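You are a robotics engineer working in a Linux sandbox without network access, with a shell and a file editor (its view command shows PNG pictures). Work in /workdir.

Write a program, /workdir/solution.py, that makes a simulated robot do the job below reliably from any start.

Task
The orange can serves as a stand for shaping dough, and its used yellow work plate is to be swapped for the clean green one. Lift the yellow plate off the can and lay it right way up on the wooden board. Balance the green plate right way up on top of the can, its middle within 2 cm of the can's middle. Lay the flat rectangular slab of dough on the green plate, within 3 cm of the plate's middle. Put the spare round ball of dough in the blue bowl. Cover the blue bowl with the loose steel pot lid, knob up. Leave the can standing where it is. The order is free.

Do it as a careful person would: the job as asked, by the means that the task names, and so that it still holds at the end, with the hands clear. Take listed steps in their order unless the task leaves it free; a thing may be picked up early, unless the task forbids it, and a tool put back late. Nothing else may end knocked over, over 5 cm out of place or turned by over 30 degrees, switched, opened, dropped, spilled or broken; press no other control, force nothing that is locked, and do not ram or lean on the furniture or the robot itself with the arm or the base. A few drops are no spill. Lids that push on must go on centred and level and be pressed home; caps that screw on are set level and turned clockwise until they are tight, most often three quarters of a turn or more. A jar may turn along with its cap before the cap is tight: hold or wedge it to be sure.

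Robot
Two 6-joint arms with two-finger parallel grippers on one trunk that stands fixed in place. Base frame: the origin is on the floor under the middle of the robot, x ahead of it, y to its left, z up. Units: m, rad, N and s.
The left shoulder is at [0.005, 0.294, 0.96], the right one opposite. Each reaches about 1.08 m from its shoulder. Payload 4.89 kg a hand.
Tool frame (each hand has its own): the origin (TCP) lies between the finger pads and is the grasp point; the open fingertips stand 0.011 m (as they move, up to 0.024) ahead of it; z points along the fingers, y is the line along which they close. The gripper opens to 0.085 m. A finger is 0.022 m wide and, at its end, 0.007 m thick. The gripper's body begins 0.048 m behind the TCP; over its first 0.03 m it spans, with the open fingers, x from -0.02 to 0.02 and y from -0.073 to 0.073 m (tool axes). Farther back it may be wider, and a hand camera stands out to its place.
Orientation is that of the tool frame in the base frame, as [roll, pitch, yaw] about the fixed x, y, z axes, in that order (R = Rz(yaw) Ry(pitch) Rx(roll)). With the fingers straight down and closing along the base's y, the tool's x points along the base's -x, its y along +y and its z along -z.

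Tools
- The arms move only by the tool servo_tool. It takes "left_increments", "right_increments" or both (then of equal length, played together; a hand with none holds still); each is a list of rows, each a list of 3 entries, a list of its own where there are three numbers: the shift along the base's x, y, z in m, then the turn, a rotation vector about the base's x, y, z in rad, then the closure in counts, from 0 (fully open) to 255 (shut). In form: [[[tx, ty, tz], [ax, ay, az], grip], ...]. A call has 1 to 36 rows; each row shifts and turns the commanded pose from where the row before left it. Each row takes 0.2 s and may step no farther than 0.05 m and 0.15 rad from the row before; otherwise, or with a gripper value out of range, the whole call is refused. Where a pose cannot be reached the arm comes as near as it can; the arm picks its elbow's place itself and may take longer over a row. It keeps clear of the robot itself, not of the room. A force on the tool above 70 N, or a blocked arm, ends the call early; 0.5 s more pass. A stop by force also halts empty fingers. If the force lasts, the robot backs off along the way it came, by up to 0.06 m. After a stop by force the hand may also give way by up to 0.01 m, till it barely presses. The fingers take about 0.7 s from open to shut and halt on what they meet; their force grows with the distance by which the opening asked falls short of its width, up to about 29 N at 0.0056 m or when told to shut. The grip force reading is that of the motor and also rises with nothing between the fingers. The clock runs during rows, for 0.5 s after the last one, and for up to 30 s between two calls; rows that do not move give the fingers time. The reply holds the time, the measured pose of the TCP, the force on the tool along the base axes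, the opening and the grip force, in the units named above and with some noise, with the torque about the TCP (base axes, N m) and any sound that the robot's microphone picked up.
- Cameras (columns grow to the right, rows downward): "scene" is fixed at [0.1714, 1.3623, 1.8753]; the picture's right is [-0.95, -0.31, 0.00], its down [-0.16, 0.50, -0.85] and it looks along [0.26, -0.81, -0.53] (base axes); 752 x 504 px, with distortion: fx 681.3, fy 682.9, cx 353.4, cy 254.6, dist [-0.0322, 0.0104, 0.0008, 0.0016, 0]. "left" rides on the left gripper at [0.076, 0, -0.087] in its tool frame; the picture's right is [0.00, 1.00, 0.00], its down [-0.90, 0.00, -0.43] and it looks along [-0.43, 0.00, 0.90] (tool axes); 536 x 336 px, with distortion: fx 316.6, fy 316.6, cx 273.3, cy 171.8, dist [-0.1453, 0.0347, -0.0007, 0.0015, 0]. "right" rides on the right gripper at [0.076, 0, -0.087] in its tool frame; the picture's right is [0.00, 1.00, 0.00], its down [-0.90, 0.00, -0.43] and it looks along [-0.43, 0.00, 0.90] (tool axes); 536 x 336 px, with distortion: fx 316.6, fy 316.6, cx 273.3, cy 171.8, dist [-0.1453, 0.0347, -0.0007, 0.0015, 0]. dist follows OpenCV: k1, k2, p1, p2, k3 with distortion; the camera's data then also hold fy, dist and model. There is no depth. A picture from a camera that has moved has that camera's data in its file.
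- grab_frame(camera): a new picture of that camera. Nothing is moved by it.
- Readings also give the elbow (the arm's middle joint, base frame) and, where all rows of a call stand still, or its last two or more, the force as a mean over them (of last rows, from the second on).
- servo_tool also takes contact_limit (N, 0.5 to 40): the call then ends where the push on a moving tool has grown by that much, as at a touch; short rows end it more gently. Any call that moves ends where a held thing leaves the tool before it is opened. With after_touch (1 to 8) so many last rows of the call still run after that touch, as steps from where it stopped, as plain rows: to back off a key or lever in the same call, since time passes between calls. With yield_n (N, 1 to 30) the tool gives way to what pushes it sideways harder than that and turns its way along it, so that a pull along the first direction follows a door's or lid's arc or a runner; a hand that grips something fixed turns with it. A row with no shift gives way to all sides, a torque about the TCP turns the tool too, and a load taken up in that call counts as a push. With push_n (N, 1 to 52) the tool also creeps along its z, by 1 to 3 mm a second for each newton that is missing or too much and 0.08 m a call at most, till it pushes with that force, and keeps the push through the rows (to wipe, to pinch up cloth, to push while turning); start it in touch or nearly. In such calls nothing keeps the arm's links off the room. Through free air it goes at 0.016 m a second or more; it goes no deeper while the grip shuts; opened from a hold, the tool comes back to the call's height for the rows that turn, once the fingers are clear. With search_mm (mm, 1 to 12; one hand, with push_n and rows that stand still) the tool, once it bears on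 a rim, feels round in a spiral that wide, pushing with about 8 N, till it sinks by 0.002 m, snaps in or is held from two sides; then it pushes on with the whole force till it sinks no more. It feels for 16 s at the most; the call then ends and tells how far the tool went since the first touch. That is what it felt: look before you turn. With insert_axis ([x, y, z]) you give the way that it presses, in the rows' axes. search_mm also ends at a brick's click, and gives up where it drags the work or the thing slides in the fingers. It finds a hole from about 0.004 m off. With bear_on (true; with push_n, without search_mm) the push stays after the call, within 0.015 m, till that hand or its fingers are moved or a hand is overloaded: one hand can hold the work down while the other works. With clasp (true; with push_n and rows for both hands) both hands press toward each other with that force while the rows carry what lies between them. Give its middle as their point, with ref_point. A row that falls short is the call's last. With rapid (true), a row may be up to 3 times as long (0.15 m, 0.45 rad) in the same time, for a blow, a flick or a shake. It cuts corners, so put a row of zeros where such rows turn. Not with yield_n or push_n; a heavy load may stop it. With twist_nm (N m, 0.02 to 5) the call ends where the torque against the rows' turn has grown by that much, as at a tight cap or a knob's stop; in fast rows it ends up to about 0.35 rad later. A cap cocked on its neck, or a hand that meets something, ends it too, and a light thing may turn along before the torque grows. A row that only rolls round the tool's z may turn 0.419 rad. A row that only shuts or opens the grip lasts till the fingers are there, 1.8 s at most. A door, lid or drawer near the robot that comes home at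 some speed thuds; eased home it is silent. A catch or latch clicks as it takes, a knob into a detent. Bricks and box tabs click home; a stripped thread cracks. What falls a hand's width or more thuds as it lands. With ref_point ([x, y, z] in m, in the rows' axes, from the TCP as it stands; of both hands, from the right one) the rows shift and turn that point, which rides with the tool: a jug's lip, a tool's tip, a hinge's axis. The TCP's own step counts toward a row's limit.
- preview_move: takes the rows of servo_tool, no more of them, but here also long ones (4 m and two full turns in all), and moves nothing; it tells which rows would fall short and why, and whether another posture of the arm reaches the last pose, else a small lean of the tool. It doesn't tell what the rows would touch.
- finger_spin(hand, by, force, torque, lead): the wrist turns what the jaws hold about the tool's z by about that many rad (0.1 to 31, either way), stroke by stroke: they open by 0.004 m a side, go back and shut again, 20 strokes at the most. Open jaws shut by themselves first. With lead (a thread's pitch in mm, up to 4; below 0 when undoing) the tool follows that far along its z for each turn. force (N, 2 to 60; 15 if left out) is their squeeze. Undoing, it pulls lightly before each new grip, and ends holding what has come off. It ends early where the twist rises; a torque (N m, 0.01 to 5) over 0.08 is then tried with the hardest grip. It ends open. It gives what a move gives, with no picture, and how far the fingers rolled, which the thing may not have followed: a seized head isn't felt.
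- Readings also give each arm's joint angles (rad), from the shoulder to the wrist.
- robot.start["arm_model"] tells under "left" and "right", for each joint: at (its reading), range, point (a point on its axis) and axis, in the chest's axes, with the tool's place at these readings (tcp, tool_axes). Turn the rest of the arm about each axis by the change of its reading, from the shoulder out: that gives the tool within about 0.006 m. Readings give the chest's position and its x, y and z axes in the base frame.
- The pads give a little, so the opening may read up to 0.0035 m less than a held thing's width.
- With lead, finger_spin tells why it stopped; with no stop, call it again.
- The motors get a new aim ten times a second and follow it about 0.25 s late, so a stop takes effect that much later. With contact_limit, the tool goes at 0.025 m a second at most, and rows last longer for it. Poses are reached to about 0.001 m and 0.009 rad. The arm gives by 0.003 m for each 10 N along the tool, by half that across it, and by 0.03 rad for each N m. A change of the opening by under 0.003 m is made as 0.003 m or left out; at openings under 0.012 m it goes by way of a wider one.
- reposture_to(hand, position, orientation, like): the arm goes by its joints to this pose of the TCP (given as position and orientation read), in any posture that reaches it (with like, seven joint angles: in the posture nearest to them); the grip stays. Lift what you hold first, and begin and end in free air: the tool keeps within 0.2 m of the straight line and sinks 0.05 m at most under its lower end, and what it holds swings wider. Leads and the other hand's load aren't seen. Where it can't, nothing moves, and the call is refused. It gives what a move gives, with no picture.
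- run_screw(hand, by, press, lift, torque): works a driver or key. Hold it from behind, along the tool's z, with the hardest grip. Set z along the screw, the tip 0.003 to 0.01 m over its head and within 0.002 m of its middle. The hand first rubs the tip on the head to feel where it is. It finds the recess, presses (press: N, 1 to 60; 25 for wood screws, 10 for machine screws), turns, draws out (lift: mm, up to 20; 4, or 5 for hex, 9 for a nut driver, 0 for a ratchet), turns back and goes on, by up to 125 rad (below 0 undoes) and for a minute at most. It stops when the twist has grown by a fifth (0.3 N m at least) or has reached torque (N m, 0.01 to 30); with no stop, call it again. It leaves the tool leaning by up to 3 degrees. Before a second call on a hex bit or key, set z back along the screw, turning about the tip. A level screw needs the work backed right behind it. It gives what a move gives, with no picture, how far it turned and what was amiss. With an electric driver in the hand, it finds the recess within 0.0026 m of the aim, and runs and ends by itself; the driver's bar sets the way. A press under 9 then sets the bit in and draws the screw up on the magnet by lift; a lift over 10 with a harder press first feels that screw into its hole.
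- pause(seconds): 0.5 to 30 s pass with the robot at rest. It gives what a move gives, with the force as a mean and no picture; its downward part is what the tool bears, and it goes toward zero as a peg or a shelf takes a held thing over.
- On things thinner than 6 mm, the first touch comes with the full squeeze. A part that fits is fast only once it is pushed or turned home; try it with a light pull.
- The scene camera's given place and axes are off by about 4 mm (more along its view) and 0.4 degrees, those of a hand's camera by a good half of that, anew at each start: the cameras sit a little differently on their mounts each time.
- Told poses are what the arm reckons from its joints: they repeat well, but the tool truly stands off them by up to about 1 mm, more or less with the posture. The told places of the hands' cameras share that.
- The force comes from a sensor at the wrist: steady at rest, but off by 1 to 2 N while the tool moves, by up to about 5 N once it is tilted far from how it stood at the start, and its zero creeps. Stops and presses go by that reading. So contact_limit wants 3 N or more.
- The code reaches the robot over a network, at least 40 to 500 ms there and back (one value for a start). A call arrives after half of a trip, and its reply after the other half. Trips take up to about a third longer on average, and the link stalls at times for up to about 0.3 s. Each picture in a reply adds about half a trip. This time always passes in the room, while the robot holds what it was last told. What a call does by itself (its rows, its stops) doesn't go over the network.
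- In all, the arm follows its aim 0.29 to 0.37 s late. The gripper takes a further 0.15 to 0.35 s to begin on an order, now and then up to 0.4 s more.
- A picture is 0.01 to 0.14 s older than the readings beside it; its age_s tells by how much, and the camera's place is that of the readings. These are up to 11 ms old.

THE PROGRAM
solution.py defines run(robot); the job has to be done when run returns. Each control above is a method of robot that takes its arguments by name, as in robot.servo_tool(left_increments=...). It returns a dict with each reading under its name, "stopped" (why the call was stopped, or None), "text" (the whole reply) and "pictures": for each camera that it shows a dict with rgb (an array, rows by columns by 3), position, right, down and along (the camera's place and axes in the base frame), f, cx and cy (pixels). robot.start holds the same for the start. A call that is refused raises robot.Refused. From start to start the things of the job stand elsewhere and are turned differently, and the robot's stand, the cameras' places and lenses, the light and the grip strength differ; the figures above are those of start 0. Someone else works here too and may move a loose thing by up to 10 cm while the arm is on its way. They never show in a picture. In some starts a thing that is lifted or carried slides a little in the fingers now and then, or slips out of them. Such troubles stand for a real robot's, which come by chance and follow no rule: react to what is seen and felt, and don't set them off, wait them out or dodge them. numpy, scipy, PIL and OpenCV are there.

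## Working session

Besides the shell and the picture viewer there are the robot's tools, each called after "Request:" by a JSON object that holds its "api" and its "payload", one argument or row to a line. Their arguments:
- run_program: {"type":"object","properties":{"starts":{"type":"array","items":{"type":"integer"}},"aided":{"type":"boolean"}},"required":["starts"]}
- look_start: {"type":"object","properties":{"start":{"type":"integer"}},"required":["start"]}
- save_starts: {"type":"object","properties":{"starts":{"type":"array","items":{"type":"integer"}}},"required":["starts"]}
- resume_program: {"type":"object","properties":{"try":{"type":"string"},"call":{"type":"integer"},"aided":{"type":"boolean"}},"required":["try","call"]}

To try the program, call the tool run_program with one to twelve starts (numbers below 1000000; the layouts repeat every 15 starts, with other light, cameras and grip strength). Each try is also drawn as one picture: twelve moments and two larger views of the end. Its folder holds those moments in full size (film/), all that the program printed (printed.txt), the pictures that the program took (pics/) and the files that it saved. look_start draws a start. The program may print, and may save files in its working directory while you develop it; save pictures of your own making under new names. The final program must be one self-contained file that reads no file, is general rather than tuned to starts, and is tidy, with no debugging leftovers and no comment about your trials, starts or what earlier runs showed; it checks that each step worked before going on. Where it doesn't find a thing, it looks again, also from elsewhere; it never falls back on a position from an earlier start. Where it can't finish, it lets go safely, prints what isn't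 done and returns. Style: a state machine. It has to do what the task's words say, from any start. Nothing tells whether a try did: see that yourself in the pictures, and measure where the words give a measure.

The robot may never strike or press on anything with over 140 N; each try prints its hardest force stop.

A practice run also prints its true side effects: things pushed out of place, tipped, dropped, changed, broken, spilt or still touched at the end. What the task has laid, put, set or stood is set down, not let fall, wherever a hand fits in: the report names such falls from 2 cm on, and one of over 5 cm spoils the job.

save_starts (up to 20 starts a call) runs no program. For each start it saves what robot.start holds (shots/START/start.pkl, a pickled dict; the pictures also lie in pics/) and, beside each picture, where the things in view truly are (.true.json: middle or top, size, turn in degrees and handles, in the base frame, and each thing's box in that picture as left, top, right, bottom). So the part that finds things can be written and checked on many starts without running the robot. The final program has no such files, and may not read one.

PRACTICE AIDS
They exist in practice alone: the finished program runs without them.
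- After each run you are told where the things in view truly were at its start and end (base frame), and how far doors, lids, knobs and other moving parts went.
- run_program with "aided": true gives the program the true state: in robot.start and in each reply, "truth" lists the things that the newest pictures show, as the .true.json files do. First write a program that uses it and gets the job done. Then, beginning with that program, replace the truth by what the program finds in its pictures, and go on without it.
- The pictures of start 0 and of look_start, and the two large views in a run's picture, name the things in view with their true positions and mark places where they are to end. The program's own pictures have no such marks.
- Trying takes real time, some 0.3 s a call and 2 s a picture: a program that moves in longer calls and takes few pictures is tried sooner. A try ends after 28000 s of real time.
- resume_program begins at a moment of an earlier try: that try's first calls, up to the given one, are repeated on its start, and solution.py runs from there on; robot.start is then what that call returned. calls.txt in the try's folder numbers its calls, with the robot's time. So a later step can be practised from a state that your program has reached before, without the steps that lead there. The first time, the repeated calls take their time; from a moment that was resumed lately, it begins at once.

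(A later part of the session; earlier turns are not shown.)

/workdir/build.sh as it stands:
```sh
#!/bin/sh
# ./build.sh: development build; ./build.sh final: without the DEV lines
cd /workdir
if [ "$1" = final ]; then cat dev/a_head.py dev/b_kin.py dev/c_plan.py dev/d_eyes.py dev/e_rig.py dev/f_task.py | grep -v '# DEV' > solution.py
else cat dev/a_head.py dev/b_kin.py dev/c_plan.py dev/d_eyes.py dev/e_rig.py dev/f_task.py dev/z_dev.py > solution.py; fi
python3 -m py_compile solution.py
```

```bash
cd /workdir; sed -n 1,330p dev/d_eyes.py
```

```text
# ---------------------------------------------------------------- pictures

COLOURS = {  # ranges of hue (degrees) and saturation once the picture's greys are neutral
    "yellow": (62, 105, 0.12, 1), "green": (115, 160, 0.06, 1), "can": (15, 42, 0.17, 1),
    "bowl": (-150, -95, 0.055, 1), "board": (40, 64, 0.10, 0.23), "slab": (48, 115, 0.028, 0.11),
}


def smooth_patches(shade):
    """A map of the wide patches without fine detail, such as the steel lid before the speckled stone."""
    detail = np.abs(cv2.GaussianBlur(shade, (0, 0), 1.2) - cv2.GaussianBlur(shade, (0, 0), 2.4))
    detail = cv2.GaussianBlur(detail, (0, 0), 1.5)
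    smooth = (detail < 0.005 + np.percentile(detail, 12)).astype(np.float32)
    narrow, wide = (cv2.getStructuringElement(cv2.MORPH_ELLIPSE, (size, size)) for size in (9, 17))
    return cv2.dilate(cv2.erode(smooth, narrow), wide)


def enclosed(mask):
    """The pixels that a mask's patches wrap around, without the mask itself."""
    hulls = np.zeros(mask.shape, np.uint8)
    patches = cv2.morphologyEx(mask.astype(np.uint8), cv2.MORPH_OPEN, np.ones((3, 3)))
    for contour in cv2.findContours(patches, cv2.RETR_EXTERNAL, cv2.CHAIN_APPROX_SIMPLE)[0]:
        cv2.fillConvexPoly(hulls, cv2.convexHull(contour), 1)
    return (hulls > 0) & ~mask


def colour_maps(rgb):
    """For each thing a map of the pixels that have its colour, and maps of greyness, darkness and texture."""
    rgb = cv2.GaussianBlur(np.asarray(rgb, np.float32), (0, 0), 0.7) + 2
    sample = np.log(rgb[::4, ::4].reshape(-1, 3))
    sample, grey = sample[(sample.min(1) > np.log(55)) & (sample.max(1) < np.log(245))], np.full(3, np.log(140))
    for tolerance in (0.3, 0.12):
        neutral = sample[np.ptp(sample - grey, axis=1) < tolerance]
        if len(neutral) > 100:
            grey = np.median(neutral - neutral.mean(1, keepdims=True), axis=0) + np.median(neutral)
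    red, green, blue = cv2.split(rgb / np.exp(grey).astype(np.float32))
    total = red + green + blue
    hue = np.degrees(np.arctan2(green - blue, red - green))
    saturation = np.hypot(green - blue, red - green) / (total + 0.1)
    masks = {name: (hue > h0) & (hue < h1) & (saturation > s0) & (saturation < s1)
             for name, (h0, h1, s0, s1) in COLOURS.items()}
    masks["green"] &= total > 0.5
    masks["slab"] &= total > 0.9
    grey_in_bowl = enclosed((hue < -60) & (saturation > 0.05)) & (total > 0.8) & (saturation < 0.05)
    masks["ball"] = masks["slab"] | (grey_in_bowl & (cv2.blur(masks["slab"].astype(np.float32), (41, 41)) > 0.05))
    masks["lid"] = (total < 1.7) & (saturation < 0.1)
    masks["grey"] = (total > 1.2) & (saturation < 0.04)
    maps = {name: mask.astype(np.float32) for name, mask in masks.items()}
    for name in PLATES:
        maps[name] = cv2.morphologyEx(maps[name], cv2.MORPH_CLOSE, np.ones((5, 5)))
    shade = -np.log(total / 3)
    rough = cv2.morphologyEx(shade, cv2.MORPH_GRADIENT, np.ones((3, 3)))
    return dict(maps, shade=shade, rough=rough, disc=smooth_patches(shade))


class Picture:
    """One picture with its camera and the parts of the robot that may stand in front of it."""

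    def __init__(self, camera, shot, mount, robot_spheres):
        self.camera, self.shot, self.maps = camera, shot, colour_maps(shot["rgb"])
        self.place(mount)
        self.robot = robot_spheres[np.linalg.norm(robot_spheres[:, :3] - self.eye, axis=1) > robot_spheres[:, 3] + 0.01]

    def place(self, mount):
        """Corrects the camera's told pose by the shift and turn of its mount, in its own axes."""
        told = np.array([self.shot[axis] for axis in ("right", "down", "along")])
        self.eye = self.shot["position"] + mount[:3] @ told
        self.axes = told @ turn(mount[3:] @ told).T

    def grain(self, points):
        """The size of a pixel at points in the room."""
        return np.linalg.norm(points - self.eye, axis=-1) / self.shot["f"]

    def pixels(self, points):
        local = (points - self.eye) @ self.axes.T
        x, y = (np.clip(local[..., k] / np.maximum(local[..., 2], 1e-6), -2, 2) for k in (0, 1))
        k1, k2, p1, p2, _ = self.shot["dist"]
        r2 = np.minimum(x * x + y * y, 1.8)
        radial = 1 + r2 * (k1 + k2 * r2)
        column = self.shot["f"] * (x * radial + 2 * p1 * x * y + p2 * (r2 + 2 * x * x)) + self.shot["cx"]
        row = self.shot["fy"] * (y * radial + 2 * p2 * x * y + p1 * (r2 + 2 * y * y)) + self.shot["cy"]
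        return column, row

    def read(self, name, points):
        """One of the maps at points in the room; NaN outside the picture."""
        return map_coordinates(self.maps[name], self.pixels(points)[::-1], order=1, cval=np.nan)

    def shows(self, points, things=()):
        """Which points are in the picture and hidden neither by the robot nor by one of the things."""
        far = np.linalg.norm(self.eye - points, axis=-1)
        sight = (self.eye - points) / far[..., None]
        shown = np.isfinite(self.read("shade", points)) & (far > 0.06)
        offset = self.robot[:, None, :3] - points[shown]
        ahead = dot(offset, sight[shown])
        along = np.clip(ahead, 0, far[shown])
        shown[shown] = (dot(offset, offset) - 2 * along * ahead + along ** 2 > self.robot[:, 3:] ** 2).all(0)
        steps = np.concatenate([np.arange(0.002, 0.012, 0.002), np.arange(0.012, 0.36, 0.006)])[:, None]
        for thing in things:
            near = shown & (np.linalg.norm(np.cross(thing.p - points, sight), axis=-1) < 0.17)
            if near.any():
                rays = points[near] + np.minimum(steps, far[near])[..., None] * sight[near]
                shown[near] = (thing_distance(thing, rays) > np.minimum(0.3 * steps - 0.0025, 0.004)).all(0)
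        return shown


def lattice(x, y, z):
    return np.stack(np.broadcast_arrays(x, y, z), -1)


def measure_room(pictures):
    """Finds the line where the counter ends above the orange cupboards, and its seam with the side wall."""
    x = np.arange(0.25, 0.75, 0.002)
    lines = lattice(x[:, None], np.linspace(-0.25, 0.5, 40), COUNTER_TOP - 0.026)
    score = np.zeros(len(x))
    for picture in pictures:
        up = unit(np.cross(lines - picture.eye, [0, 1, 0])) * picture.grain(lines)[..., None]
        step = sum(picture.read("can", lines - k * up) * (1 - picture.read("can", lines + k * up))
                   * picture.read("grey", lines + 3 * k * up) for k in (1, 2, 4))
        score += np.where(picture.shows(lines), np.nan_to_num(step), 0).mean(1)
    front = x[np.argmax(score)]

    picture = min(pictures, key=lambda candidate: candidate.eye[1])
    y = np.arange(-0.75, -0.15, 0.002)
    lines = lattice(front + np.arange(0.04, 0.4, 0.005), y[:, None], COUNTER_TOP + UPSTAND_H)
    shade = np.where(picture.shows(lines), picture.read("shade", lines), np.nan)
    rough = np.abs(np.diff(shade, axis=1, append=np.nan))
    seam = sum(np.clip(shade - np.roll(shade, k, 0), low, high) for k, low, high in ((7, 0, 0.4), (3, 0, 0.2), (-4, -0.1, 0.1)))
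    smooth_wall = np.exp(-sum(np.roll(rough, k, 0) for k in (7, 11, 15)) / 0.06)
    speckled_stone = np.minimum(sum(np.roll(rough, -k, 0) for k in (3, 6)) / 0.05, 1)
    return Room(float(front), float(y[np.argmax(np.nan_to_num(seam * smooth_wall * speckled_stone).mean(1))]))


# ---------------------------------------------------------------- outlines

def rings(*profile):
    return np.vstack([radius * heading(np.arange(48) * np.pi / 24) + height * UP for radius, height in profile])


def rounded_box(size, radius):
    ball = unit([v for v in product((-1, 0, 1), repeat=3) if any(v)])
    corners = np.array(list(product((-1, 1), repeat=3))) * (size / 2 - radius) + size[2] / 2 * UP
    return (corners[:, None] + radius * ball).reshape(-1, 3)


SHAPES = {  # points whose hull has the outline of each thing's coloured part; of the lid, that is its knob
    **dict.fromkeys(PLATES, rings((PLATE_FOOT_R + 0.001, 0), (PLATE_R, PLATE_H - 0.004), (PLATE_R - 0.001, PLATE_H - 0.0015))),
    "can": rings((CAN_R - 0.0005, 0.004), (CAN_R - 0.0005, CAN_H - 0.003)),
    "bowl": rings((0.031, 0), (0.052, 0.015), (0.061, 0.032), (BOWL_R + 0.001, BOWL_H - 0.004), (BOWL_R, BOWL_H - 0.001)),
    "board": rounded_box(BOARD, 0.003),
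    "lid": rings((KNOB_R - 0.001, LID_H - KNOB_H - 0.0005), (KNOB_R - 0.0025, LID_H - 0.001)),
    "ball": rings((0.018, 0), (0.0255, 0.006), (BALL_R, 0.015), (0.026, 0.025), (0.018, 0.033), (0.008, BALL_H)),
    "slab": rounded_box(SLAB, 0.005),
}
LID_RIM = rings((LID_R, 0.002))
OFF_COLOUR = {"can": ((0.05, 0.088), (0.106, 1)), "bowl": ((-1, 0.008),)}    # heights without a clean edge
OUTLINE_POINTS = 60


def squashed(held, width):
    """The shape of a held thing, which is as narrow as the fingers' opening if it is dough."""
    shape, axis = SHAPES[held.name], held.R[1]
    strain = np.clip(1 - width / held_width(held), 0, 0.3) if held.name in DOUGH else 0
    return shape - strain * np.outer((shape - shape.mean(0)) @ axis, axis)


def outline(thing, eye, shape):
    """Evenly spaced points on the outline of a shape on a thing as seen from a place, and their outward normals."""
    rays = thing.p + shape @ thing.R.T - eye
    ahead = unit(rays.mean(0))
    flat = rays @ righting(ahead).T
    flat = flat[:, :2] / np.maximum(flat[:, 2:], 0.005)
    ring = cv2.convexHull(flat.astype(np.float32), returnPoints=False).ravel()
    ring = np.append(ring, ring[0])
    gone = np.concatenate([[0], np.cumsum(np.linalg.norm(np.diff(flat[ring], axis=0), axis=1))])
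    index = np.interp((np.arange(OUTLINE_POINTS) + 0.5) / OUTLINE_POINTS * gone[-1], gone, np.arange(len(ring)))
    a, b = rays[ring[index.astype(int)]], rays[ring[index.astype(int) + 1]]
    normals = unit(np.cross(a, b))
    return eye + a + (index % 1)[:, None] * (b - a), -np.sign(normals @ ahead)[:, None] * normals


def find_edges(picture, part, points, normals, span):
    """How far out along each normal a part's colour, or the knob's darkness, ends; NaN where it does not."""
    step = np.maximum(span / 8, 0.7 * picture.grain(points))
    samples = points + (np.arange(-11.5, 12)[:, None] * step)[..., None] * normals
    profile = 2.2 * picture.read("shade", samples) if part == "lid" else picture.read(part, samples)
    windows = np.lib.stride_tricks.sliding_window_view(profile, 8, axis=0)
    contrast = np.nan_to_num(windows[..., :4].mean(-1) - windows[..., 4:].mean(-1))
    best = np.argmax(contrast - 0.02 * np.abs(np.arange(-8, 9))[:, None], axis=0), np.arange(len(points))
    drops = np.maximum(-np.diff(windows[best], axis=-1), 1e-6)
    return np.where(contrast[best] > 0.55, (best[0] - 8 + drops @ np.arange(-3, 4) / drops.sum(-1)) * step, np.nan)


def leverage(points, normals, origin):
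    """How far each point moves along its normal for a small shift and turn about an origin."""
    return np.hstack([normals, np.cross(points - origin, normals)])


def freedom(shift, swing, pivot=0 * UP):
    """Covariance of a pose that may shift (m) and turn (rad) by so much about a point beside it."""
    spread = np.eye(6)
    spread[:3, 3:] = np.cross(np.eye(3), pivot)
    spread *= np.concatenate([np.broadcast_to(shift, 3), np.broadcast_to(swing, 3)])
    return spread @ spread.T


LYING = freedom((0.03, 0.03, 0.0007), (0.01, 0.01, 0.5))
ADRIFT = freedom((0.03, 0.03, 0.02), (0.3, 0.3, 0.5))
JITTER = freedom((0.0007, 0.0007, 0.0), (0.0, 0.0, 0.01))


@dataclass
class Sighting:
    """Where a thing's edges lie in one picture, measured from its outline at the pose that fits them."""
    picture: Picture
    thing: Thing
    points: np.ndarray
    normals: np.ndarray
    out: np.ndarray
    in_view: float      # the share of the outline that nothing hides
    roughness: float    # how far the true shape may depart from the model

    @property
    def matched(self):
        return len(self.out) / OUTLINE_POINTS

    @property
    def confirms(self):
        return self.matched > max(0.55 * self.in_view, 0.2)

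    @property
    def refutes(self):
        return self.in_view > 0.45 and self.matched < 0.35 * self.in_view

    def noise(self):
        """Covariance of the edges' errors: their own, and a shift and a swelling of the whole outline."""
        grain = self.picture.grain(self.thing.p)
        shared = np.column_stack([self.normals, np.ones(len(self.out))]) * (self.roughness + 0.6 * grain)
        return shared @ shared.T + np.eye(len(self.out)) * (2 * self.roughness + 1.5 * grain) ** 2


def sight(picture, guess, others, leeway, shape=None, part=None):
    """Draws a thing's outline onto its edges in one picture, starting from a guess."""
    thing, grain, part = guess, picture.grain(guess.p), part or guess.name
    shape = SHAPES[part] if shape is None else shape
    roughness = {"ball": 0.0015, "disc": 0.001}.get(part, 0.0005)
    leeway = leeway + freedom(0.0015 + grain, 0.01)
    tolerance = 0.00075 + 1.5 * roughness + 1.2 * grain
    slopes = leverage(*outline(guess, picture.eye, shape), guess.p)
    widest = min(2 * np.sqrt(dot(slopes @ leeway, slopes).max()), 0.02)
    for span in (*np.geomspace(widest, 0.003, 2 + int(widest / 0.005)), 0.003):
        points, normals = outline(thing, picture.eye, shape)
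        shown, heights = picture.shows(points, others), (points - thing.p) @ thing.R[:, 2]
        for low, high in OFF_COLOUR.get(thing.name, ()):
            shown &= (heights < low) | (heights > high)
        out = np.where(shown, find_edges(picture, part, points, normals, span), np.nan)
        found = np.abs(out) < tolerance
        seen = Sighting(picture, thing, points[found], normals[found], out[found], shown.mean(), roughness)
        found = np.isfinite(out)
        if found.sum() < 6:
            break
        slopes, out, change = leverage(points[found], normals[found], thing.p), out[found], np.zeros(6)
        for _ in range(4):
            weighted = leeway @ slopes.T / (2 * tolerance ** 2 * (1 + ((slopes @ change - out) / (0.5 * tolerance + span - 0.003)) ** 2))
            change = np.linalg.solve(weighted @ slopes + np.eye(6), weighted @ out - thing.minus(guess))
        thing = thing.plus(change)
    return seen


def evidence(sightings):
    """How strongly sightings speak for a pose: found outline counts for it, missing outline against it."""
    return sum(s.matched - 1.2 * (s.in_view - s.matched) for s in sightings)


# ---------------------------------------------------------------- keeping track

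SEATS = {  # support: (how far from its middle it bears a thing, the height at which it does)
    "board": (0.12, dict.fromkeys((*PLATES, *DOUGH, "lid"), BOARD[2])),
    "can": (CAN_R, dict.fromkeys((*PLATES, *DOUGH), CAN_H)),
    "bowl": (0.04, {**dict.fromkeys(PLATES, 0.053), **dict.fromkeys(DOUGH, 0.006), "lid": BOWL_H + 0.001}),
    **dict.fromkeys(PLATES, (0.06, dict.fromkeys(DOUGH, 0.009))),
}
LEAST_EVIDENCE = 0.18
SLIPS = np.array([(0, 0, 0), (0.2, 0, 0), (-0.2, 0, 0), *((0, angle, 0) for angle in (0.3, -0.3, 0.6, -0.6, 0.9, -0.9))])
MOUNTS = {"left": freedom(0.002, 0.0035), "right": freedom(0.002, 0.0035), "scene": freedom(0.005, 0.007)}
SLOTS = {key: slice(6 * k, 6 * k + 6) for k, key in enumerate((*MOUNTS, *SHAPES))}


def seat(support, name):
    """The place for the middle of a thing's underside in the middle of a support."""
    return support.at(SEATS[support.name][1][name])


def levelled(thing, height):
    return Thing(thing.name, np.array([*thing.p[:2], height]), righting(thing.R[:, 2]) @ thing.R)


def sunk(thing):
    """How far a pose would put a thing into the counter."""
    return max(COUNTER_TOP - (thing.p + SHAPES[thing.name] @ thing.R.T)[:, 2].min(), 0)


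def surfaced(thing, eye):
    """A thing drawn out of the counter along the line of sight."""
    return replace(thing, p=thing.p + (eye - thing.p) * sunk(thing) / (eye - thing.p)[2])


class Eyes:
    """A Kalman filter over the poses of the things and the errors of the cameras' mounts."""

    def __init__(self, rig):
        self.rig = rig
        self.things = {}        # last known poses
        self.doubted = set()    # things that have since been missed there
        self.seen = set()       # things that the newest look has confirmed
        self.carried = {}       # things that move with a hand, in its tool frame; the held one first
        self.carrier = None
        self.unseen = {}        # for each missing thing, the places that no picture has shown since
        self.mounts = {camera: np.zeros(6) for camera in MOUNTS}
        self.covariance = block_diag(*MOUNTS.values(), *[LYING] * len(SHAPES))
        self.pictures = self.develop(rig.reading["pictures"])
        self.room = measure_room(self.pictures)

    def knows(self, name):
        return name in self.things and name not in self.doubted

    def others(self, name):
        return [thing for thing in self.things.values() if thing.name != name and (self.knows(thing.name) or thing.name in self.carried)]
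```

```bash
cd /workdir; sed -n 331,600p dev/d_eyes.py; cat dev/e_rig.py dev/z_dev.py
```

```text
    def develop(self, shots):
        robot = np.vstack([self.rig.hull(hand, fingers=True) for hand in HANDS]) * [1, 1, 1, 1.2]
        return [Picture(camera, shot, self.mounts[camera], robot) for camera, shot in shots.items()]

    def look(self, *cameras):
        self.pictures = self.develop({camera: self.rig.picture(camera) for camera in cameras})
        self.update()

    def expect(self, thing, leeway):
        """Forgets what was known of a thing, and expects it near a pose."""
        slot = SLOTS[thing.name]
        self.things[thing.name] = thing
        self.covariance[slot] = self.covariance[:, slot] = 0
        self.covariance[slot, slot] = leeway

    def settled(self, thing):
        """A thing laid level on whatever lies under it."""
        heights = [seat(other, thing.name)[2] for other in self.others(thing.name) if self.bears(other, thing.name, thing.p)]
        height = max((z for z in heights if z < thing.p[2] + 0.015), default=COUNTER_TOP)
        return levelled(thing, height)

    @staticmethod
    def bears(support, name, points):
        reach, heights = SEATS.get(support.name, (0, {}))
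        return (name in heights) & (np.linalg.norm((points - support.p)[..., :2], axis=-1) < reach)

    def surprise(self, seen):
        """The slopes, misses and covariance of sightings of one thing against what is believed."""
        thing, slopes, misses = self.things[seen[0].thing.name], [], []
        for s in seen:
            rows, own = np.zeros((len(s.out), len(self.covariance))), leverage(s.points, s.normals, s.thing.p)
            rows[:, SLOTS[thing.name]] = own
            rows[:, SLOTS[s.picture.camera]] = -leverage(s.points, s.normals, s.picture.eye) @ block_diag(*[s.picture.axes.T] * 2)
            slopes.append(rows)
            misses.append(s.out - own @ thing.minus(s.thing))
        slopes = np.vstack(slopes)
        return slopes, np.concatenate(misses), slopes @ self.covariance @ slopes.T + block_diag(*(s.noise() for s in seen))

    def is_surprising(self, sighting):
        _, misses, spread = self.surprise([sighting])
        return np.mean(misses ** 2 / np.diag(spread)) > 2.5

    def absorb(self, seen):
        slopes, misses, spread = self.surprise(seen)
        gain = np.linalg.solve(spread, slopes @ self.covariance).T
        change = gain @ misses
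        self.covariance -= gain @ spread @ gain.T
        for camera in MOUNTS:
            self.mounts[camera] += change[SLOTS[camera]]
        for name, thing in self.things.items():
            self.things[name] = thing.plus(change[SLOTS[name]])
        for picture in self.pictures:
            picture.place(self.mounts[picture.camera])
        self.doubted.discard(seen[0].thing.name)
        self.seen.add(seen[0].thing.name)

    def sightings(self, guess, leeway, shape=None):
        others = [thing for thing in self.things.values() if thing.name != guess.name]
        return [sight(picture, guess, others, leeway, shape) for picture in self.pictures]

    def track(self, name):
        """Follows a thing from where it was last. Returns the evidence that a search has to beat, or None."""
        slot = SLOTS[name]
        self.covariance[slot, slot] += JITTER
        seen = self.sightings(self.things[name], self.covariance[slot, slot])
        lead = max(seen, key=lambda s: s.in_view ** 2 / s.picture.grain(s.thing.p))
        if lead.confirms and lead.matched > 0.45 and self.is_surprising(lead):
            self.expect(self.things[name], self.covariance[slot, slot] + 0.1 * LYING)
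        good = [s for s in seen if s.confirms and not self.is_surprising(s)]
        if good and not lead.refutes:
            self.absorb(good)
        elif lead.refutes and lead.picture.camera != "scene":
            self.doubted.add(name)
        if lead.in_view > 0.4 and lead.matched < 0.65 * lead.in_view:
            return max(evidence(seen), 0) + 2 * LEAST_EVIDENCE
        return None

    def track_carried(self, name):
        """Finds how a thing lies in the hand, where it may have slid, swung or drooped."""
        p, R = self.rig.pose(self.carrier)
        shape = squashed(self.carried[name], self.rig.width(self.carrier)) if name == next(iter(self.carried)) else None
        finds = []
        for slip in SLIPS:
            guess = absolute(swung(self.carried[name], slip), p, R)
            leeway = freedom(0.004, 0.12, p + R @ PINCH - guess.p)
            seen = self.sightings(guess, leeway, shape)
            if name == "lid":
                seen += [sight(s.picture, guess, [], leeway, LID_RIM, "disc") for s in seen if s.picture.camera == self.carrier]
            finds.append((evidence(seen) - 0.2 * np.linalg.norm(slip), guess, leeway, seen))
            if sum(s.matched for s in seen) > 0.8 * sum(s.in_view for s in seen) - 0.05:
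                break
        score, guess, leeway, seen = max(finds, key=lambda find: find[0])
        good = [replace(s, roughness=0.003) if name in DOUGH and s.picture.camera == self.carrier else s for s in seen if s.confirms]
        if good and score > 0:
            self.expect(guess, leeway)
            self.absorb(good)
            self.carried[name] = relative(self.things[name], p, R)
        elif any(s.refutes for s in seen):
            self.doubted.add(name)

    def places(self, name, spacing=0.012):
        """Points on the counter and on the other things at which a thing could lie."""
        counter = (self.room.corner + lattice(np.arange(0.02, 0.5, spacing)[:, None], np.arange(0.04, 0.86, spacing), 0)).reshape(-1, 3)
        found = [counter]
        for support, (_, heights) in SEATS.items():
            if name in heights and self.knows(support):
                above = counter[self.bears(self.things[support], name, counter)]
                found.append(lattice(above[:, 0], above[:, 1], seat(self.things[support], name)[2]))
            elif name in heights and name in PLATES:
                found.append(counter + heights[name] * UP)
        return np.vstack(found)

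    def is_vacant(self, name, places, height=None):
        """Whether no other thing is where this one would be, at half its height or at the given one."""
        points = places + (height or SHAPES[name][:, 2].max() / 2) * UP
        return reduce(np.minimum, (thing_distance(other, points) for other in self.others(name)), np.ones(places.shape[:-1])) > 0.002

    def guesses(self, name, count=5):
        """Poses at which the pictures show much of a thing's colour, and little of it around."""
        middle = (SHAPES[name][:, 2].min() + SHAPES[name][:, 2].max()) / 2 * UP
        rim = outline(Thing(name, 0 * UP, np.eye(3)), 10 * UP, SHAPES[name])[0][::5]
        body = np.vstack([middle + 0.75 * (rim - middle), middle + 0.35 * (rim[::2] - middle)])
        halo = rim + 0.014 * unit(rim * [1, 1, 0])
        places = self.places(name)
        places = places[sum(np.nan_to_num(picture.read(name, places[:, None] + body[::2])).sum(1) for picture in self.pictures) > 1]
        places = places[self.is_vacant(name, places) & self.is_vacant(name, places, 0.003)]
        turns = turn(np.radians(np.arange(0, 180, 20 if name in ("board", "slab") else 180))[:, None] * UP)
        score = np.zeros((len(places), len(turns)))
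        for picture, (points, weight) in product(self.pictures, ((body, 1.0), (halo, -0.7))):
            score += weight * np.nan_to_num(picture.read(name, places[:, None, None] + points @ turns.transpose(0, 2, 1))).mean(-1)
        found = []
        while len(found) < count and score.max(initial=0) > 0.15:
            i, k = np.unravel_index(np.argmax(score), score.shape)
            score[np.linalg.norm(places - places[i], axis=1) < 0.015] = 0
            found.append(Thing(name, places[i], turns[k]))
        return found

    def is_plausible(self, thing, seen):
        """Rules out poses inside other things, dough that is the other piece or a glow, and a knob without a lid."""
        if sunk(thing) > (0.025 if thing.name in PLATES else 0.005) or not self.is_vacant(thing.name, thing.p):
            return False
        if thing.name in DOUGH:
            eye, middle = seen.picture.eye, thing.at(0.015)
            if any(np.linalg.norm(np.cross(self.things[rival].at(0.015) - eye, unit(middle - eye))) < 0.025
                   for rival in self.seen & set(DOUGH) - {thing.name}):
                return False
            inside, outside = (seen.picture.read("shade", seen.points + k * seen.normals) for k in (-0.007, 0.007))
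            return np.mean(inside < outside - 0.1) > 0.5
        if thing.name == "lid":
            disc = thing.p + rings((0.045, 0.013), (0.07, 0.008)) @ thing.R.T
            smooth = seen.picture.read("rough", disc[seen.picture.shows(disc, self.others("lid"))]) < 0.05
            return smooth.sum() > max(0.55 * len(smooth), 20)
        return True

    def search(self, name, bar):
        """Seeks a thing all over the newest pictures, lying level or anyhow, with evidence that beats the bar."""
        guesses = self.guesses(name) + ([self.things[name]] if name in self.things else [])
        guesses += [Thing(name, lattice(*rider.p[:2], COUNTER_TOP), np.eye(3)) for rider in self.others(name)
                    if name in ("can", "bowl") and rider.name in (*PLATES, "lid") and rider.p[2] > COUNTER_TOP + 0.04]
        best = None
        for (leeway, handicap), guess in product(((LYING, 0.0), (ADRIFT, 0.3)), guesses):
            lead = max(self.sightings(guess, leeway), key=lambda s: evidence([s]))
            thing = lead.thing if handicap else levelled(lead.thing, guess.p[2])
            if lead.matched < max(0.7 * lead.in_view, 0.2) or not self.is_plausible(thing, lead):
                continue
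            thing = surfaced(thing, lead.picture.eye)
            seen = self.sightings(thing, leeway if handicap else 0.01 * LYING)
            good = [s for s in seen if s.confirms]
            score = evidence(seen) - handicap * len(good)
            if good and score > bar:
                best, bar = (thing, leeway, good), score
        if best:
            log('    found', name, best[0].p.round(3), 'adrift' if best[1] is ADRIFT else '', round(bar, 2), [(s.picture.camera[0], round(s.matched, 2), round(float(s.in_view), 2)) for s in best[2]])  # DEV
            self.expect(*best[:2])
            self.absorb(best[2])

    def is_mistaken(self, name, rival):
        """Whether the shape of the other piece of dough fits this one clearly better."""
        thing, others = self.things[name], [other for other in self.others(name) if other.name != rival]
        own = max(self.sightings(thing, JITTER), key=lambda s: s.in_view / s.picture.grain(thing.p))
        guesses = (Thing(rival, thing.p, turn(k * np.pi / 4 * UP)) for k in range(4))
        return (0.7 < own.in_view > own.matched + 0.1
                and any(evidence([sight(own.picture, guess, others, LYING)]) > evidence([own]) + 0.15 for guess in guesses))

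    def upholds_something(self, support):
        """Whether a thing is seen high up on a support, which therefore must still be there."""
        return any(name in self.seen and name not in self.carried and height > 0.04
                   and np.linalg.norm(self.things[name].p - support.at(height)) < 0.012
                   for name, height in SEATS.get(support.name, (0, {}))[1].items())

    def is_covered(self, name):
        """Whether this is the ball with the lid close above it, in whose shadow no picture tells of it."""
        if name != "ball" or not (self.knows("ball") and self.knows("lid")):
            return False
        offset = self.things["lid"].p - self.things["ball"].p
        return np.hypot(*offset[:2]) < LID_R + BALL_R and offset[2] > BALL_H

    def update(self):
        self.seen = set()
        for name, hold in self.carried.items():
            self.expect(absolute(hold, *self.rig.pose(self.carrier)), ADRIFT)
        for name in self.carried:
            self.track_carried(name)
        loose = [name for name in SHAPES if name not in self.carried and not self.is_covered(name)]
        bars = {name: self.track(name) for name in loose if name in self.things}
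        for name in loose:
            if bars.get(name) or not self.knows(name):
                self.search(name, bars.get(name) or LEAST_EVIDENCE)
        for name, rival in (DOUGH, DOUGH[::-1]):
            if name in self.seen and not self.carried.keys() & set(DOUGH) and self.is_mistaken(name, rival):
                log('    mistaken', name)  # DEV
                self.things.pop(name), self.things.pop(rival, None)
                self.seen -= set(DOUGH)
                self.doubted -= set(DOUGH)
                self.search(rival, LEAST_EVIDENCE)
                self.search(name, LEAST_EVIDENCE)
        self.doubted -= {name for name in self.doubted if self.upholds_something(self.things[name])}
        self.unseen = {name: self.still_unseen(name) for name in loose if not self.knows(name)}

    def still_unseen(self, name):
        places = self.unseen[name] if name in self.unseen else self.places(name, 0.02)
        places = places[self.is_vacant(name, places) & (places[:, 0] < self.room.front + 0.42)]
        for picture in self.pictures:
            if picture.camera != "scene":
                places = places[~picture.shows(places + 0.01 * UP, self.others(name)) | (picture.grain(places) > 0.002)]
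        return places

    def hiding_place(self, name):
        """The middle of the largest patch not yet seen, the more likely the nearer to where the thing was."""
        places = self.unseen.get(name, ())
        if len(places) == 0:
            places = self.places(name, 0.04)
        apart = np.linalg.norm(places[:, None] - places, axis=-1)
        last = self.things[name].p if name in self.things else self.room.corner + [0.2, 0.35, 0]
        best = np.argmax((apart < 0.045).sum(1) * np.exp(-np.linalg.norm(places - last, axis=1) / 0.1))
        self.unseen[name] = places[apart[best] > 0.03]
        return places[best]

    def take_up(self, hand, held, riders):
        """Notes that a thing, and what lies on it, moves with a hand from now on."""
        base = self.things[held.name]
        self.carrier = hand
        self.carried = {held.name: held}
        for name in riders:
            self.carried[name] = absolute(relative(self.things[name], base.p, base.R), held.p, held.R)

    def let_go(self):
        """Expects the carried things to rest below where they were last, until a picture shows them."""
        carried, self.carried = self.carried, {}
        for name, hold in carried.items():
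            self.expect(self.settled(absolute(hold, *self.rig.pose(self.carrier))), 0.04 * LYING + freedom(0.001, 0.01))
            self.doubted.discard(name)
        self.doubted.update(carried)

# ---------------------------------------------------------------- the robot

class Setback(Exception):
    """A step did not go as planned."""


def paced(p, R, pace):
    """One pose a row along a path, easing in and out. `pace` (m a row) is one value or one for each pose."""
    spin = Rotation.from_matrix(R[1:] @ R[:-1].transpose(0, 2, 1)).magnitude()
    length = np.maximum(np.linalg.norm(np.diff(p, axis=0), axis=1), 0.3 * spin) + 1e-9
    gone = np.cumsum(length)
    pace = np.minimum(np.broadcast_to(pace, len(p))[1:], 0.008 + 0.5 * np.minimum(gone - length, gone[-1] - gone))
    clock = np.concatenate([[0], np.cumsum(length / pace)])
    ticks = np.linspace(0, clock[-1], int(np.ceil(clock[-1])) + 1)[1:]
    points = np.column_stack([np.interp(ticks, clock, p[:, k]) for k in range(3)])
    return points, Slerp(clock, Rotation.from_matrix(R))(ticks).as_matrix()


class Rig:
    """The robot's controls in terms of poses, with its latest readings."""

    def __init__(self, robot):
        self.robot = robot
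        self.reading = dict(robot.start)
        chest = np.array(self.reading["chest position"])
        self.arms = {hand: Arm(hand, self.reading["arm_model"][hand], chest) for hand in HANDS}
        self.asked = {hand: self.width(hand) for hand in HANDS}
        self.cradling = set()    # hands that keep whatever opening they have, since any correction is a jolt

    def pose(self, hand):
        return (np.array(self.reading[f"{hand}_position"]),
                Rotation.from_euler("xyz", self.reading[f"{hand}_orientation"]).as_matrix())

    def width(self, hand):
        return self.reading[f"{hand}_grip_width"]

    def squeeze(self, hand):
        return self.reading[f"{hand}_finger_force"]

    def steady_squeeze(self, hand):
        forces = []
        for _ in range(4):
            self.pause()
            forces.append(self.squeeze(hand))
        return np.median(forces)

    def hull(self, hand, fingers=False):
        return self.arms[hand].hull(*self.pose(hand), self.width(hand), fingers)

    def picture(self, camera):
        return dev_shot(self, camera)  # DEV
        return self.robot.grab_frame(camera=camera)["pictures"][camera]

    def pause(self):
        self.reading.update(self.robot.pause(seconds=0.5))

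    def ask(self, hand, width):
        """Sets the opening for the moves to come."""
        self.asked[hand] = width
        self.cradling.discard(hand)

    def play(self, hand, points, frames, **guards):
        """Moves through poses, one row each. Returns why it stopped early, or None."""
        p, R = self.pose(hand)
        shifts = np.diff(np.vstack([p, points]), axis=0)
        frames = np.concatenate([R[None], frames])
        turns = Rotation.from_matrix(frames[1:] @ frames[:-1].transpose(0, 2, 1)).as_rotvec()
        for first in range(0, len(shifts), 36):
            width = self.width(hand) if hand in self.cradling else self.asked[hand]
            closure = int(np.clip(round(255 * (1 - width / FULL_OPEN)), 0, 255))
            rows = [[shift.tolist(), spin.tolist(), closure] for shift, spin in zip(shifts[first:first + 36], turns[first:])]
            reply = self.robot.servo_tool(**{f"{hand}_increments": rows}, **guards)
            self.reading.update(reply)
            if reply["stopped"]:
                return reply["stopped"]
        return None

    def straight(self, hand, p, R, pace, **guards):
        return self.play(hand, *paced(*glide(self.pose(hand), (p, R)), pace), **guards)

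    def open_to(self, hand, width, shift=0 * UP):
        """Sets the opening, shifting the tool meanwhile, and waits for the fingers."""
        self.ask(hand, width)
        p, R = self.pose(hand)
        rows = 4 if shift.any() else 1
        return self.play(hand, np.tile(p + shift, (rows, 1)), np.tile(R, (rows, 1, 1)))



import pickle, time
LOG = open('log.txt', 'w')
def log(*a): print(*a, file=LOG, flush=True)
NAMES={'fruit plate':'yellow','bread plate':'green','peach can':'can','soup bowl':'bowl','pot lid':'lid','wooden board':'board','dough slab':'slab','dough ball':'ball'}
HEIGHT={'yellow':PLATE_H,'green':PLATE_H,'can':CAN_H,'bowl':BOWL_H,'lid':LID_H,'board':BOARD[2],'slab':SLAB[2],'ball':BALL_H}
DEV=dict(n=0,raw={},job=None,first=1)
def dev_save(rig,cam,pic,truth):
    DEV['n']+=1
    for t in truth or ():
        if t['name'] in NAMES: DEV['raw'][NAMES[t['name']]]=dict(t,at=DEV['n'])
    pic=dict(pic); pic['rgb']=cv2.imencode('.png',np.ascontiguousarray(pic['rgb']))[1]
    e=DEV['job']
    state=e and dict(things={n:(t.p,t.R) for n,t in e.things.items()},doubted=set(e.doubted),carried={n:(t.p,t.R) for n,t in e.carried.items()},carrier=e.carrier,mounts={k:v.copy() for k,v in e.mounts.items()},cov=e.covariance.astype('f8'),room=(e.room.front,e.room.wall))
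    pickle.dump(dict(cam=cam,pic=pic,truth=dict(DEV['raw']),reading={k:v for k,v in rig.reading.items() if k not in('pictures','truth','text','arm_model')},state=state),open('shot_%03d.pkl'%DEV['n'],'wb'))
def dev_shot(rig,cam):
    r=rig.robot.grab_frame(camera=cam); dev_save(rig,cam,r['pictures'][cam],r.get('truth')); return r['pictures'][cam]
_update=Eyes.update
def dev_update(self):
    if DEV['job'] is None:
        DEV['job']=self
        for cam,pic in self.rig.reading['pictures'].items(): dev_save(self.rig,cam,pic,self.rig.reading.get('truth'))
    t0=time.process_time(); _update(self); o='  look %d %s %.1fs'%(DEV['n'],''.join(p.camera[0] for p in self.pictures),time.process_time()-t0)
    for n in SHAPES:
        t=DEV['raw'].get(n); fresh=t and t['at']>=DEV['first']
        if n not in self.things: o+=' %s:--'%n[:3]; continue
        e=t and fresh and '%.0f'%(1e3*np.linalg.norm(self.things[n].at(HEIGHT[n]/2)-t['centre']))
        o+=' %s:%s%s%s'%(n[:3],e or '','?' if n in self.doubted else '+' if n in self.seen else '.','h(%s)'%(t and t['tilt']) if n in self.carried else '')
    log(o); DEV['first']=DEV['n']+1
Eyes.update=dev_update
_run=run
def run(robot):
    _run(robot)
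    for n,t in DEV['job'].things.items(): log('END',n,t.at(HEIGHT[n]/2).round(4),'yaw %.0f tilt %.0f'%(np.degrees(t.yaw),np.degrees(t.tilt)))
```

```bash
cd /workdir; ./build.sh final; wc solution.py; grep -n "log(\|DEV\|dev_" solution.py; awk 'length>120' solution.py | wc -l; python3 -m pyflakes solution.py 2>&1 | head; cat dev/b_kin.py
```

```text
 1942 11575 96322 solution.py
759:    sample = np.log(rgb[::4, ::4].reshape(-1, 3))
760:    sample, grey = sample[(sample.min(1) > np.log(55)) & (sample.max(1) < np.log(245))], np.full(3, np.log(140))
780:    shade = -np.log(total / 3)
32
python3.13: No module named pyflakes

# ---------------------------------------------------------------- arms and clearance

def fingertip(width):
    """How far the fingertips stand ahead of the TCP at an opening."""
    return np.sqrt(0.0575 ** 2 - (width / 2 - 0.0055) ** 2) - 0.0331


def hand_spheres(width):
    """Spheres (x, y, z, r) that cover the fingers and then the rest of the hand."""
    half, tip = width / 2, fingertip(width)
    swing = np.arccos((half - 0.0055) / 0.0575) - np.radians(50)
    knuckle = np.array([0.0306 + 0.0317 * np.cos(swing - 0.12), -0.083 + 0.0317 * np.sin(swing - 0.12)])
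    joint = np.array([half + 0.0257, tip - 0.0505])
    pads = [(x, s * (half + 0.0035), tip - back, 0.0035) for s in (1, -1)
            for x in (-0.008, 0.0, 0.008) for back in (0.003, 0.012, 0.022)]
    links = [(half + 0.009, tip - 0.035, 0.007), (half + 0.014, tip - 0.045, 0.009),
             (*joint, 0.008), (*(joint + knuckle) / 2, 0.008), (*knuckle, 0.010)]
    body = [(x, s * y, z, r) for s in (1, -1) for x in (-0.011, 0.011) for y, z, r in links]
    body += [(0, y, -0.068, 0.021) for y in (-0.022, 0, 0.022)]
    body += [(0, 0, z, 0.042) for z in (-0.11, -0.14, -0.17, -0.205, -0.242, -0.27)]
    body += [(-0.043, y, z, 0.019) for y in (-0.012, 0.012) for z in (-0.09, -0.11)]
    body += [(0.083, y, -0.102, 0.022) for y in (-0.012, 0.012)] + [(0.055, 0, -0.115, 0.012)]
    return np.array(pads), np.array(body)


UPPER_ARM = 5    # spheres on the upper arm


class Arm:
    """Closed-form kinematics of one arm in its elbow-up posture, for batches of poses."""

    def __init__(self, hand, model, chest):
        point, axis = np.array(model["point"]), np.array(model["axis"])
        self.hand = hand
        self.side = 1 if hand == "left" else -1
        self.base = point[0] + chest
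        self.limits = np.delete(np.array(model["range"]), 2, axis=0)
        across = unit(axis[1])

        def in_plane(v):
            return float(np.linalg.norm(v - (v @ across) * across))

        self.upper = in_plane(point[3] - point[1])
        self.fore = in_plane(point[4] - point[3])
        self.offset = abs((point[5] - point[0]) @ across)
        self.wrist = float((point[6] - point[5]) @ unit(axis[5]) * self.side)
        self.tool = float((model["tcp"] - point[5]) @ np.array(model["tool_axes"][2]))

    def joints(self, p, R):
        """Joint angles for TCP poses, and how much reach (m) each has to spare."""
        x, z = R[..., 0], R[..., 2]
        d = p - self.tool * z - self.base
        span = np.maximum(np.hypot(d[..., 0], d[..., 1]), self.offset + 1e-6)
        azimuth = np.arctan2(d[..., 1], d[..., 0]) + self.side * np.arcsin(self.offset / span)
        out, across = heading(azimuth), heading(azimuth + np.pi / 2)
        pitch = np.arctan2(-z[..., 2], dot(z, out))
        link = np.sin(pitch)[..., None] * out + np.cos(pitch)[..., None] * UP
        d = d - self.wrist * link
        ahead, high = dot(d, out), d[..., 2]
        reach = np.hypot(ahead, high)
        elbow = np.arccos(np.clip((reach ** 2 - self.upper ** 2 - self.fore ** 2)
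                                  / (2 * self.upper * self.fore), -1, 1))
        shoulder = np.arctan2(ahead, high) - np.arctan2(self.fore * np.sin(elbow),
                                                        self.upper + self.fore * np.cos(elbow))
        q = np.stack([-self.side * azimuth, shoulder, elbow, shoulder + elbow - pitch + np.pi / 2,
                      np.arccos(np.clip(-self.side * dot(z, across), -1, 1)),
                      np.arctan2(self.side * dot(z, np.cross(link, x)), -dot(link, x))], -1)
        return q, self.upper + self.fore - reach

    def chain(self, q):
        """Elbow and wrist in the arm's plane, the wrist's link, and the plane's inward normal."""
        azimuth = -self.side * q[..., 0]
        out = heading(azimuth)

        def leaning(angle):
            return np.sin(angle)[..., None] * out + np.cos(angle)[..., None] * UP

        elbow = self.base + self.upper * leaning(q[..., 1])
        wrist = elbow + self.fore * leaning(q[..., 1] + q[..., 2])
        link = leaning(q[..., 1] + q[..., 2] - q[..., 3] + np.pi / 2)
        return elbow, wrist, link, -self.side * heading(azimuth + np.pi / 2)

    def pose(self, q):
        _, wrist, link, inward = self.chain(q)
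        bend, roll = q[..., 4:5], q[..., 5:6]
        z = np.sin(bend) * self.side * np.cross(link, inward) + np.cos(bend) * inward
        x = -np.cos(roll) * link + self.side * np.sin(roll) * np.cross(z, link)
        p = wrist + self.offset * inward + self.wrist * link + self.tool * z
        return p, np.stack([x, np.cross(z, x), z], -1)

    def hull(self, p, R, width, fingers=False):
        """Spheres (x, y, z, r) that cover the whole arm and hand at one pose, with or without the pads."""
        centres, radii = self.spheres(self.joints(p, R)[0])
        pads, hand = hand_spheres(width)
        if fingers:
            hand = np.vstack([hand, pads + [0, 0, 0, 0.002]])
        return np.vstack([np.column_stack([centres, radii]), np.column_stack([p + hand[:, :3] @ R.T, hand[:, 3]])])

    def spheres(self, q):
        """Centres and radii of spheres on the upper arm, elbow, forearm and wrist."""
        elbow, wrist, link, inward = self.chain(q)
        bend = wrist + self.offset * inward
        parts = [(self.base + t * (elbow - self.base) + 0.138 * inward, 0.062) for t in np.linspace(0, 1, UPPER_ARM)]
        parts += [(elbow + t * inward, 0.06) for t in (0.02, 0.08)]
        parts += [(elbow + t * (wrist - elbow) + 0.007 * inward, 0.042) for t in np.linspace(0.12, 1, 10)]
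        parts += [(wrist + t * inward, 0.043) for t in (-0.015, 0.05, 0.09)]
        parts += [(bend + t * link, 0.043) for t in (-0.02, 0.015, 0.055)]
        return np.stack([c for c, _ in parts], -2), np.array([r for _, r in parts])

    def ease(self, q, spare):
        """Above zero where a posture is clear of stretch, joint limits and a straight wrist."""
        to_limit = np.minimum(q - self.limits[:, 0], self.limits[:, 1] - q).min(-1) - 0.07
        return np.minimum.reduce([3 * (spare - 0.005), 0.3 * to_limit, 0.2 * (np.sin(q[..., 4]) - 0.35)])


def box_distance(points, low, high):
    sides = [np.maximum(a - points[..., k], points[..., k] - b) for k, (a, b) in enumerate(zip(low, high))]
    return np.sqrt(sum(np.maximum(side, 0) ** 2 for side in sides)) + np.minimum(reduce(np.maximum, sides), 0)


def line_distance(points, corners):
    """Distance from points to a polyline."""
    squared = np.inf
    for a, b in zip(corners, corners[1:]):
        offset, span = points - np.asarray(a), np.subtract(b, a)
        offset -= np.clip(offset @ span / (span @ span), 0, 1)[..., None] * span
        squared = np.minimum(squared, dot(offset, offset))
    return np.sqrt(squared)


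def sphere_distance(points, centres, radii):
    squared = (dot(points, points)[..., None] - 2 * points @ np.swapaxes(centres, -1, -2)
               + dot(centres, centres)[..., None, :])
    return (np.sqrt(np.maximum(squared, 0)) - radii).min(-1)


PROFILES = {  # polylines (radius, height) of turned shapes, and half their wall
    "plate": ([(0, 0.003), (PLATE_FOOT_R, 0.003), (PLATE_R - 0.002, PLATE_H - 0.002)], 0.0025),
    "bowl": ([(0, 0.003), (BOWL_FOOT_R, 0.003), (0.05, 0.014), (0.059, 0.031), (BOWL_R - 0.002, BOWL_H - 0.003)], 0.003),
    "lid": ([(LID_R - 0.002, 0.002), (0, 0.021), (0, 0.04), (KNOB_R - 0.004, 0.04)], 0.004),
}


def thing_distance(thing, points):
    local = (points - thing.p) @ thing.R
    if thing.name in ("board", "slab"):
        size = BOARD if thing.name == "board" else SLAB
        return box_distance(local, size * [-0.5, -0.5, 0], size * [0.5, 0.5, 1])
    section = np.stack([np.hypot(local[..., 0], local[..., 1]), local[..., 2]], -1)
    if thing.name == "can":
        return box_distance(section, (-CAN_R, 0), (CAN_R, CAN_H))
    if thing.name == "ball":
        core = BALL_R - BALL_H / 2
        return box_distance(section, (-core, BALL_H / 2), (core, BALL_H / 2)) - BALL_H / 2
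    line, wall = PROFILES["plate" if thing.name in PLATES else thing.name]
    return line_distance(section, line) - wall


def thing_spheres(name):
    """Spheres that cover a carried thing, in its own frame."""
    def ring(radius, height, r, n):
        return [(*(radius * heading(a)[:2]), height, r) for a in np.arange(n) * 2 * np.pi / n]

    if name in PLATES:
        return np.array(ring(PLATE_R - 0.004, PLATE_H - 0.004, 0.004, 28) + ring(0.064, 0.012, 0.004, 16)
                        + ring(PLATE_FOOT_R - 0.004, 0.004, 0.004, 10))
    if name == "lid":
        return np.array(ring(LID_R - 0.004, 0.004, 0.004, 28) + ring(0.05, 0.012, 0.004, 12))
    if name == "slab":
        return np.array([(x, y, 0.009, 0.009) for x in np.linspace(-0.032, 0.032, 5) for y in (-0.017, 0.017)])
    return np.array(ring(BALL_R - BALL_H / 2, BALL_H / 2, BALL_H / 2, 4))


# Fixed furniture and clutter as boxes (low, high), measured from the corner in which the
# counter's front edge meets the side wall.
FAR = 3.0
COUNTER = ((0, -FAR, -FAR), (FAR, FAR, 0))
FITTINGS = (
    ((-0.045, -FAR, -FAR), (0.01, FAR, -0.05)),     # cupboard handles
    ((-0.005, -FAR, -FAR), (FAR, 0, FAR)),          # side wall and oven tower
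    ((0.02, -FAR, -FAR), (FAR, 0.022, UPSTAND_H)),
    ((-0.085, -FAR, -0.1), (0, -0.03, 0.33)),       # oven handle and what hangs on it
    ((0.095, -FAR, 0.24), (0.44, 0.05, 0.55)),      # strainers
    ((0.485, 0.10, 0.19), (FAR, 0.80, 0.42)),       # utensils at the back
    ((0.58, -FAR, -FAR), (FAR, FAR, FAR)),          # back wall
    ((0.10, 0.79, -FAR), (FAR, FAR, 0.012)),        # hob
    ((0.10, 0.825, -FAR), (FAR, FAR, 0.05)),        # pan supports
    ((0.33, 0.80, -FAR), (FAR, FAR, 0.32)),         # kettles
    ((0.10, -FAR, 0.66), (FAR, FAR, FAR)),          # wall cupboards and hood
)
CLUTTER = (  # a radius and the line that it is swept along
    (0.085, (0.507, 0.416, 0.04), (0.507, 0.416, 0.06)),        # jar
    (0.056, (0.507, 0.416, 0.06), (0.507, 0.416, 0.14)),
    (0.056, (0.493, 0.250, 0.0), (0.493, 0.250, 0.13)),         # pot of wooden spoons
    (0.030, (0.45, 0.24, 0.16), (0.388, 0.232, 0.272)),
    (0.010, (0.486, 0.422, 0.328), (0.416, 0.374, 0.338), (0.43, 0.336, 0.272), (0.48, 0.29, 0.17)),
    (0.062, (0.478, 0.665, 0.0), (0.478, 0.665, 0.115)),        # caddy and its spatulas
    (0.006, (0.44, 0.601, 0.231), (0.416, 0.571, 0.286), (0.353, 0.561, 0.257), (0.377, 0.582, 0.197),
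     (0.417, 0.608, 0.193), (0.47, 0.655, 0.13)),
    (0.010, (0.44, 0.665, 0.15), (0.369, 0.677, 0.252), (0.359, 0.739, 0.237), (0.44, 0.70, 0.15)),
)
TRUNK = (((-0.3, -0.7, 0), (0.19, 0.7, 0.80)), ((-0.3, -0.1, 0), (0.03, 0.1, 1.8)))


class Space:
    """What one arm has to keep clear of: the room, the things and the other arm."""

    def __init__(self, arm, room, things, other):
        self.arm, self.room, self.things, self.other = arm, room, list(things), other

    def without(self, *names):
        return Space(self.arm, self.room, [t for t in self.things if t.name not in names], self.other)

    def distance(self, points, exempt=0, touch=()):
        """Distance from points (..., n, 3) to the nearest fitting or thing.

        The first `exempt` points ignore what is named in `touch`, which may include "counter".
        """
        local = points - self.room.corner
        fixed = [box_distance(local, low, high) for low, high in FITTINGS]
        fixed += [line_distance(local, line) - radius for radius, *line in CLUTTER]
        named = {thing.name: thing_distance(thing, points) for thing in self.things}
        named["counter"] = box_distance(local, *COUNTER)
        for name in named.keys() & set(touch):
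            named[name][..., :exempt] = FAR
        return np.minimum.reduce(fixed + list(named.values()))

    def robot_distance(self, points):
        d = np.minimum(*(box_distance(points, low, high) for low, high in TRUNK))
        return np.minimum(d, sphere_distance(points, self.other[:, :3], self.other[:, 3]) - 0.02)

    def clearance(self, p, R, width, load=None, touch=()):
        """The least gap (m) at each pose; below zero where it collides or is out of reach.

        `load` holds spheres of a carried thing in the tool frame. The finger pads and the
        load may touch what is named in `touch`.
        """
        q, spare = self.arm.joints(p, R)
        gap = self.arm.ease(q, spare)
        live = gap > 0
        p, R, q = p[live], R[live], q[live]
        pads, body = hand_spheres(width)
        if load is not None:
            pads = np.vstack([pads, load])
        hand = np.vstack([pads, body])
        links, link_radii = self.arm.spheres(q)
        points = np.concatenate([p[:, None] + hand[:, :3] @ R.transpose(0, 2, 1), links[:, ::-1]], 1)
        radii = np.concatenate([hand[:, 3], link_radii[::-1] + 0.008])
        moving, outer = slice(0, -UPPER_ARM - 2, 2), slice(0, len(hand), 2)
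        gaps = [self.distance(points, len(pads), touch) - radii,
                self.robot_distance(points[:, moving]) - radii[moving],
                sphere_distance(points[:, outer], links[:, :3], link_radii[:3]) - radii[outer] - 0.018]
        gap[live] = np.minimum.reduce([gap[live]] + [g.min(-1) for g in gaps])
        return gap
```

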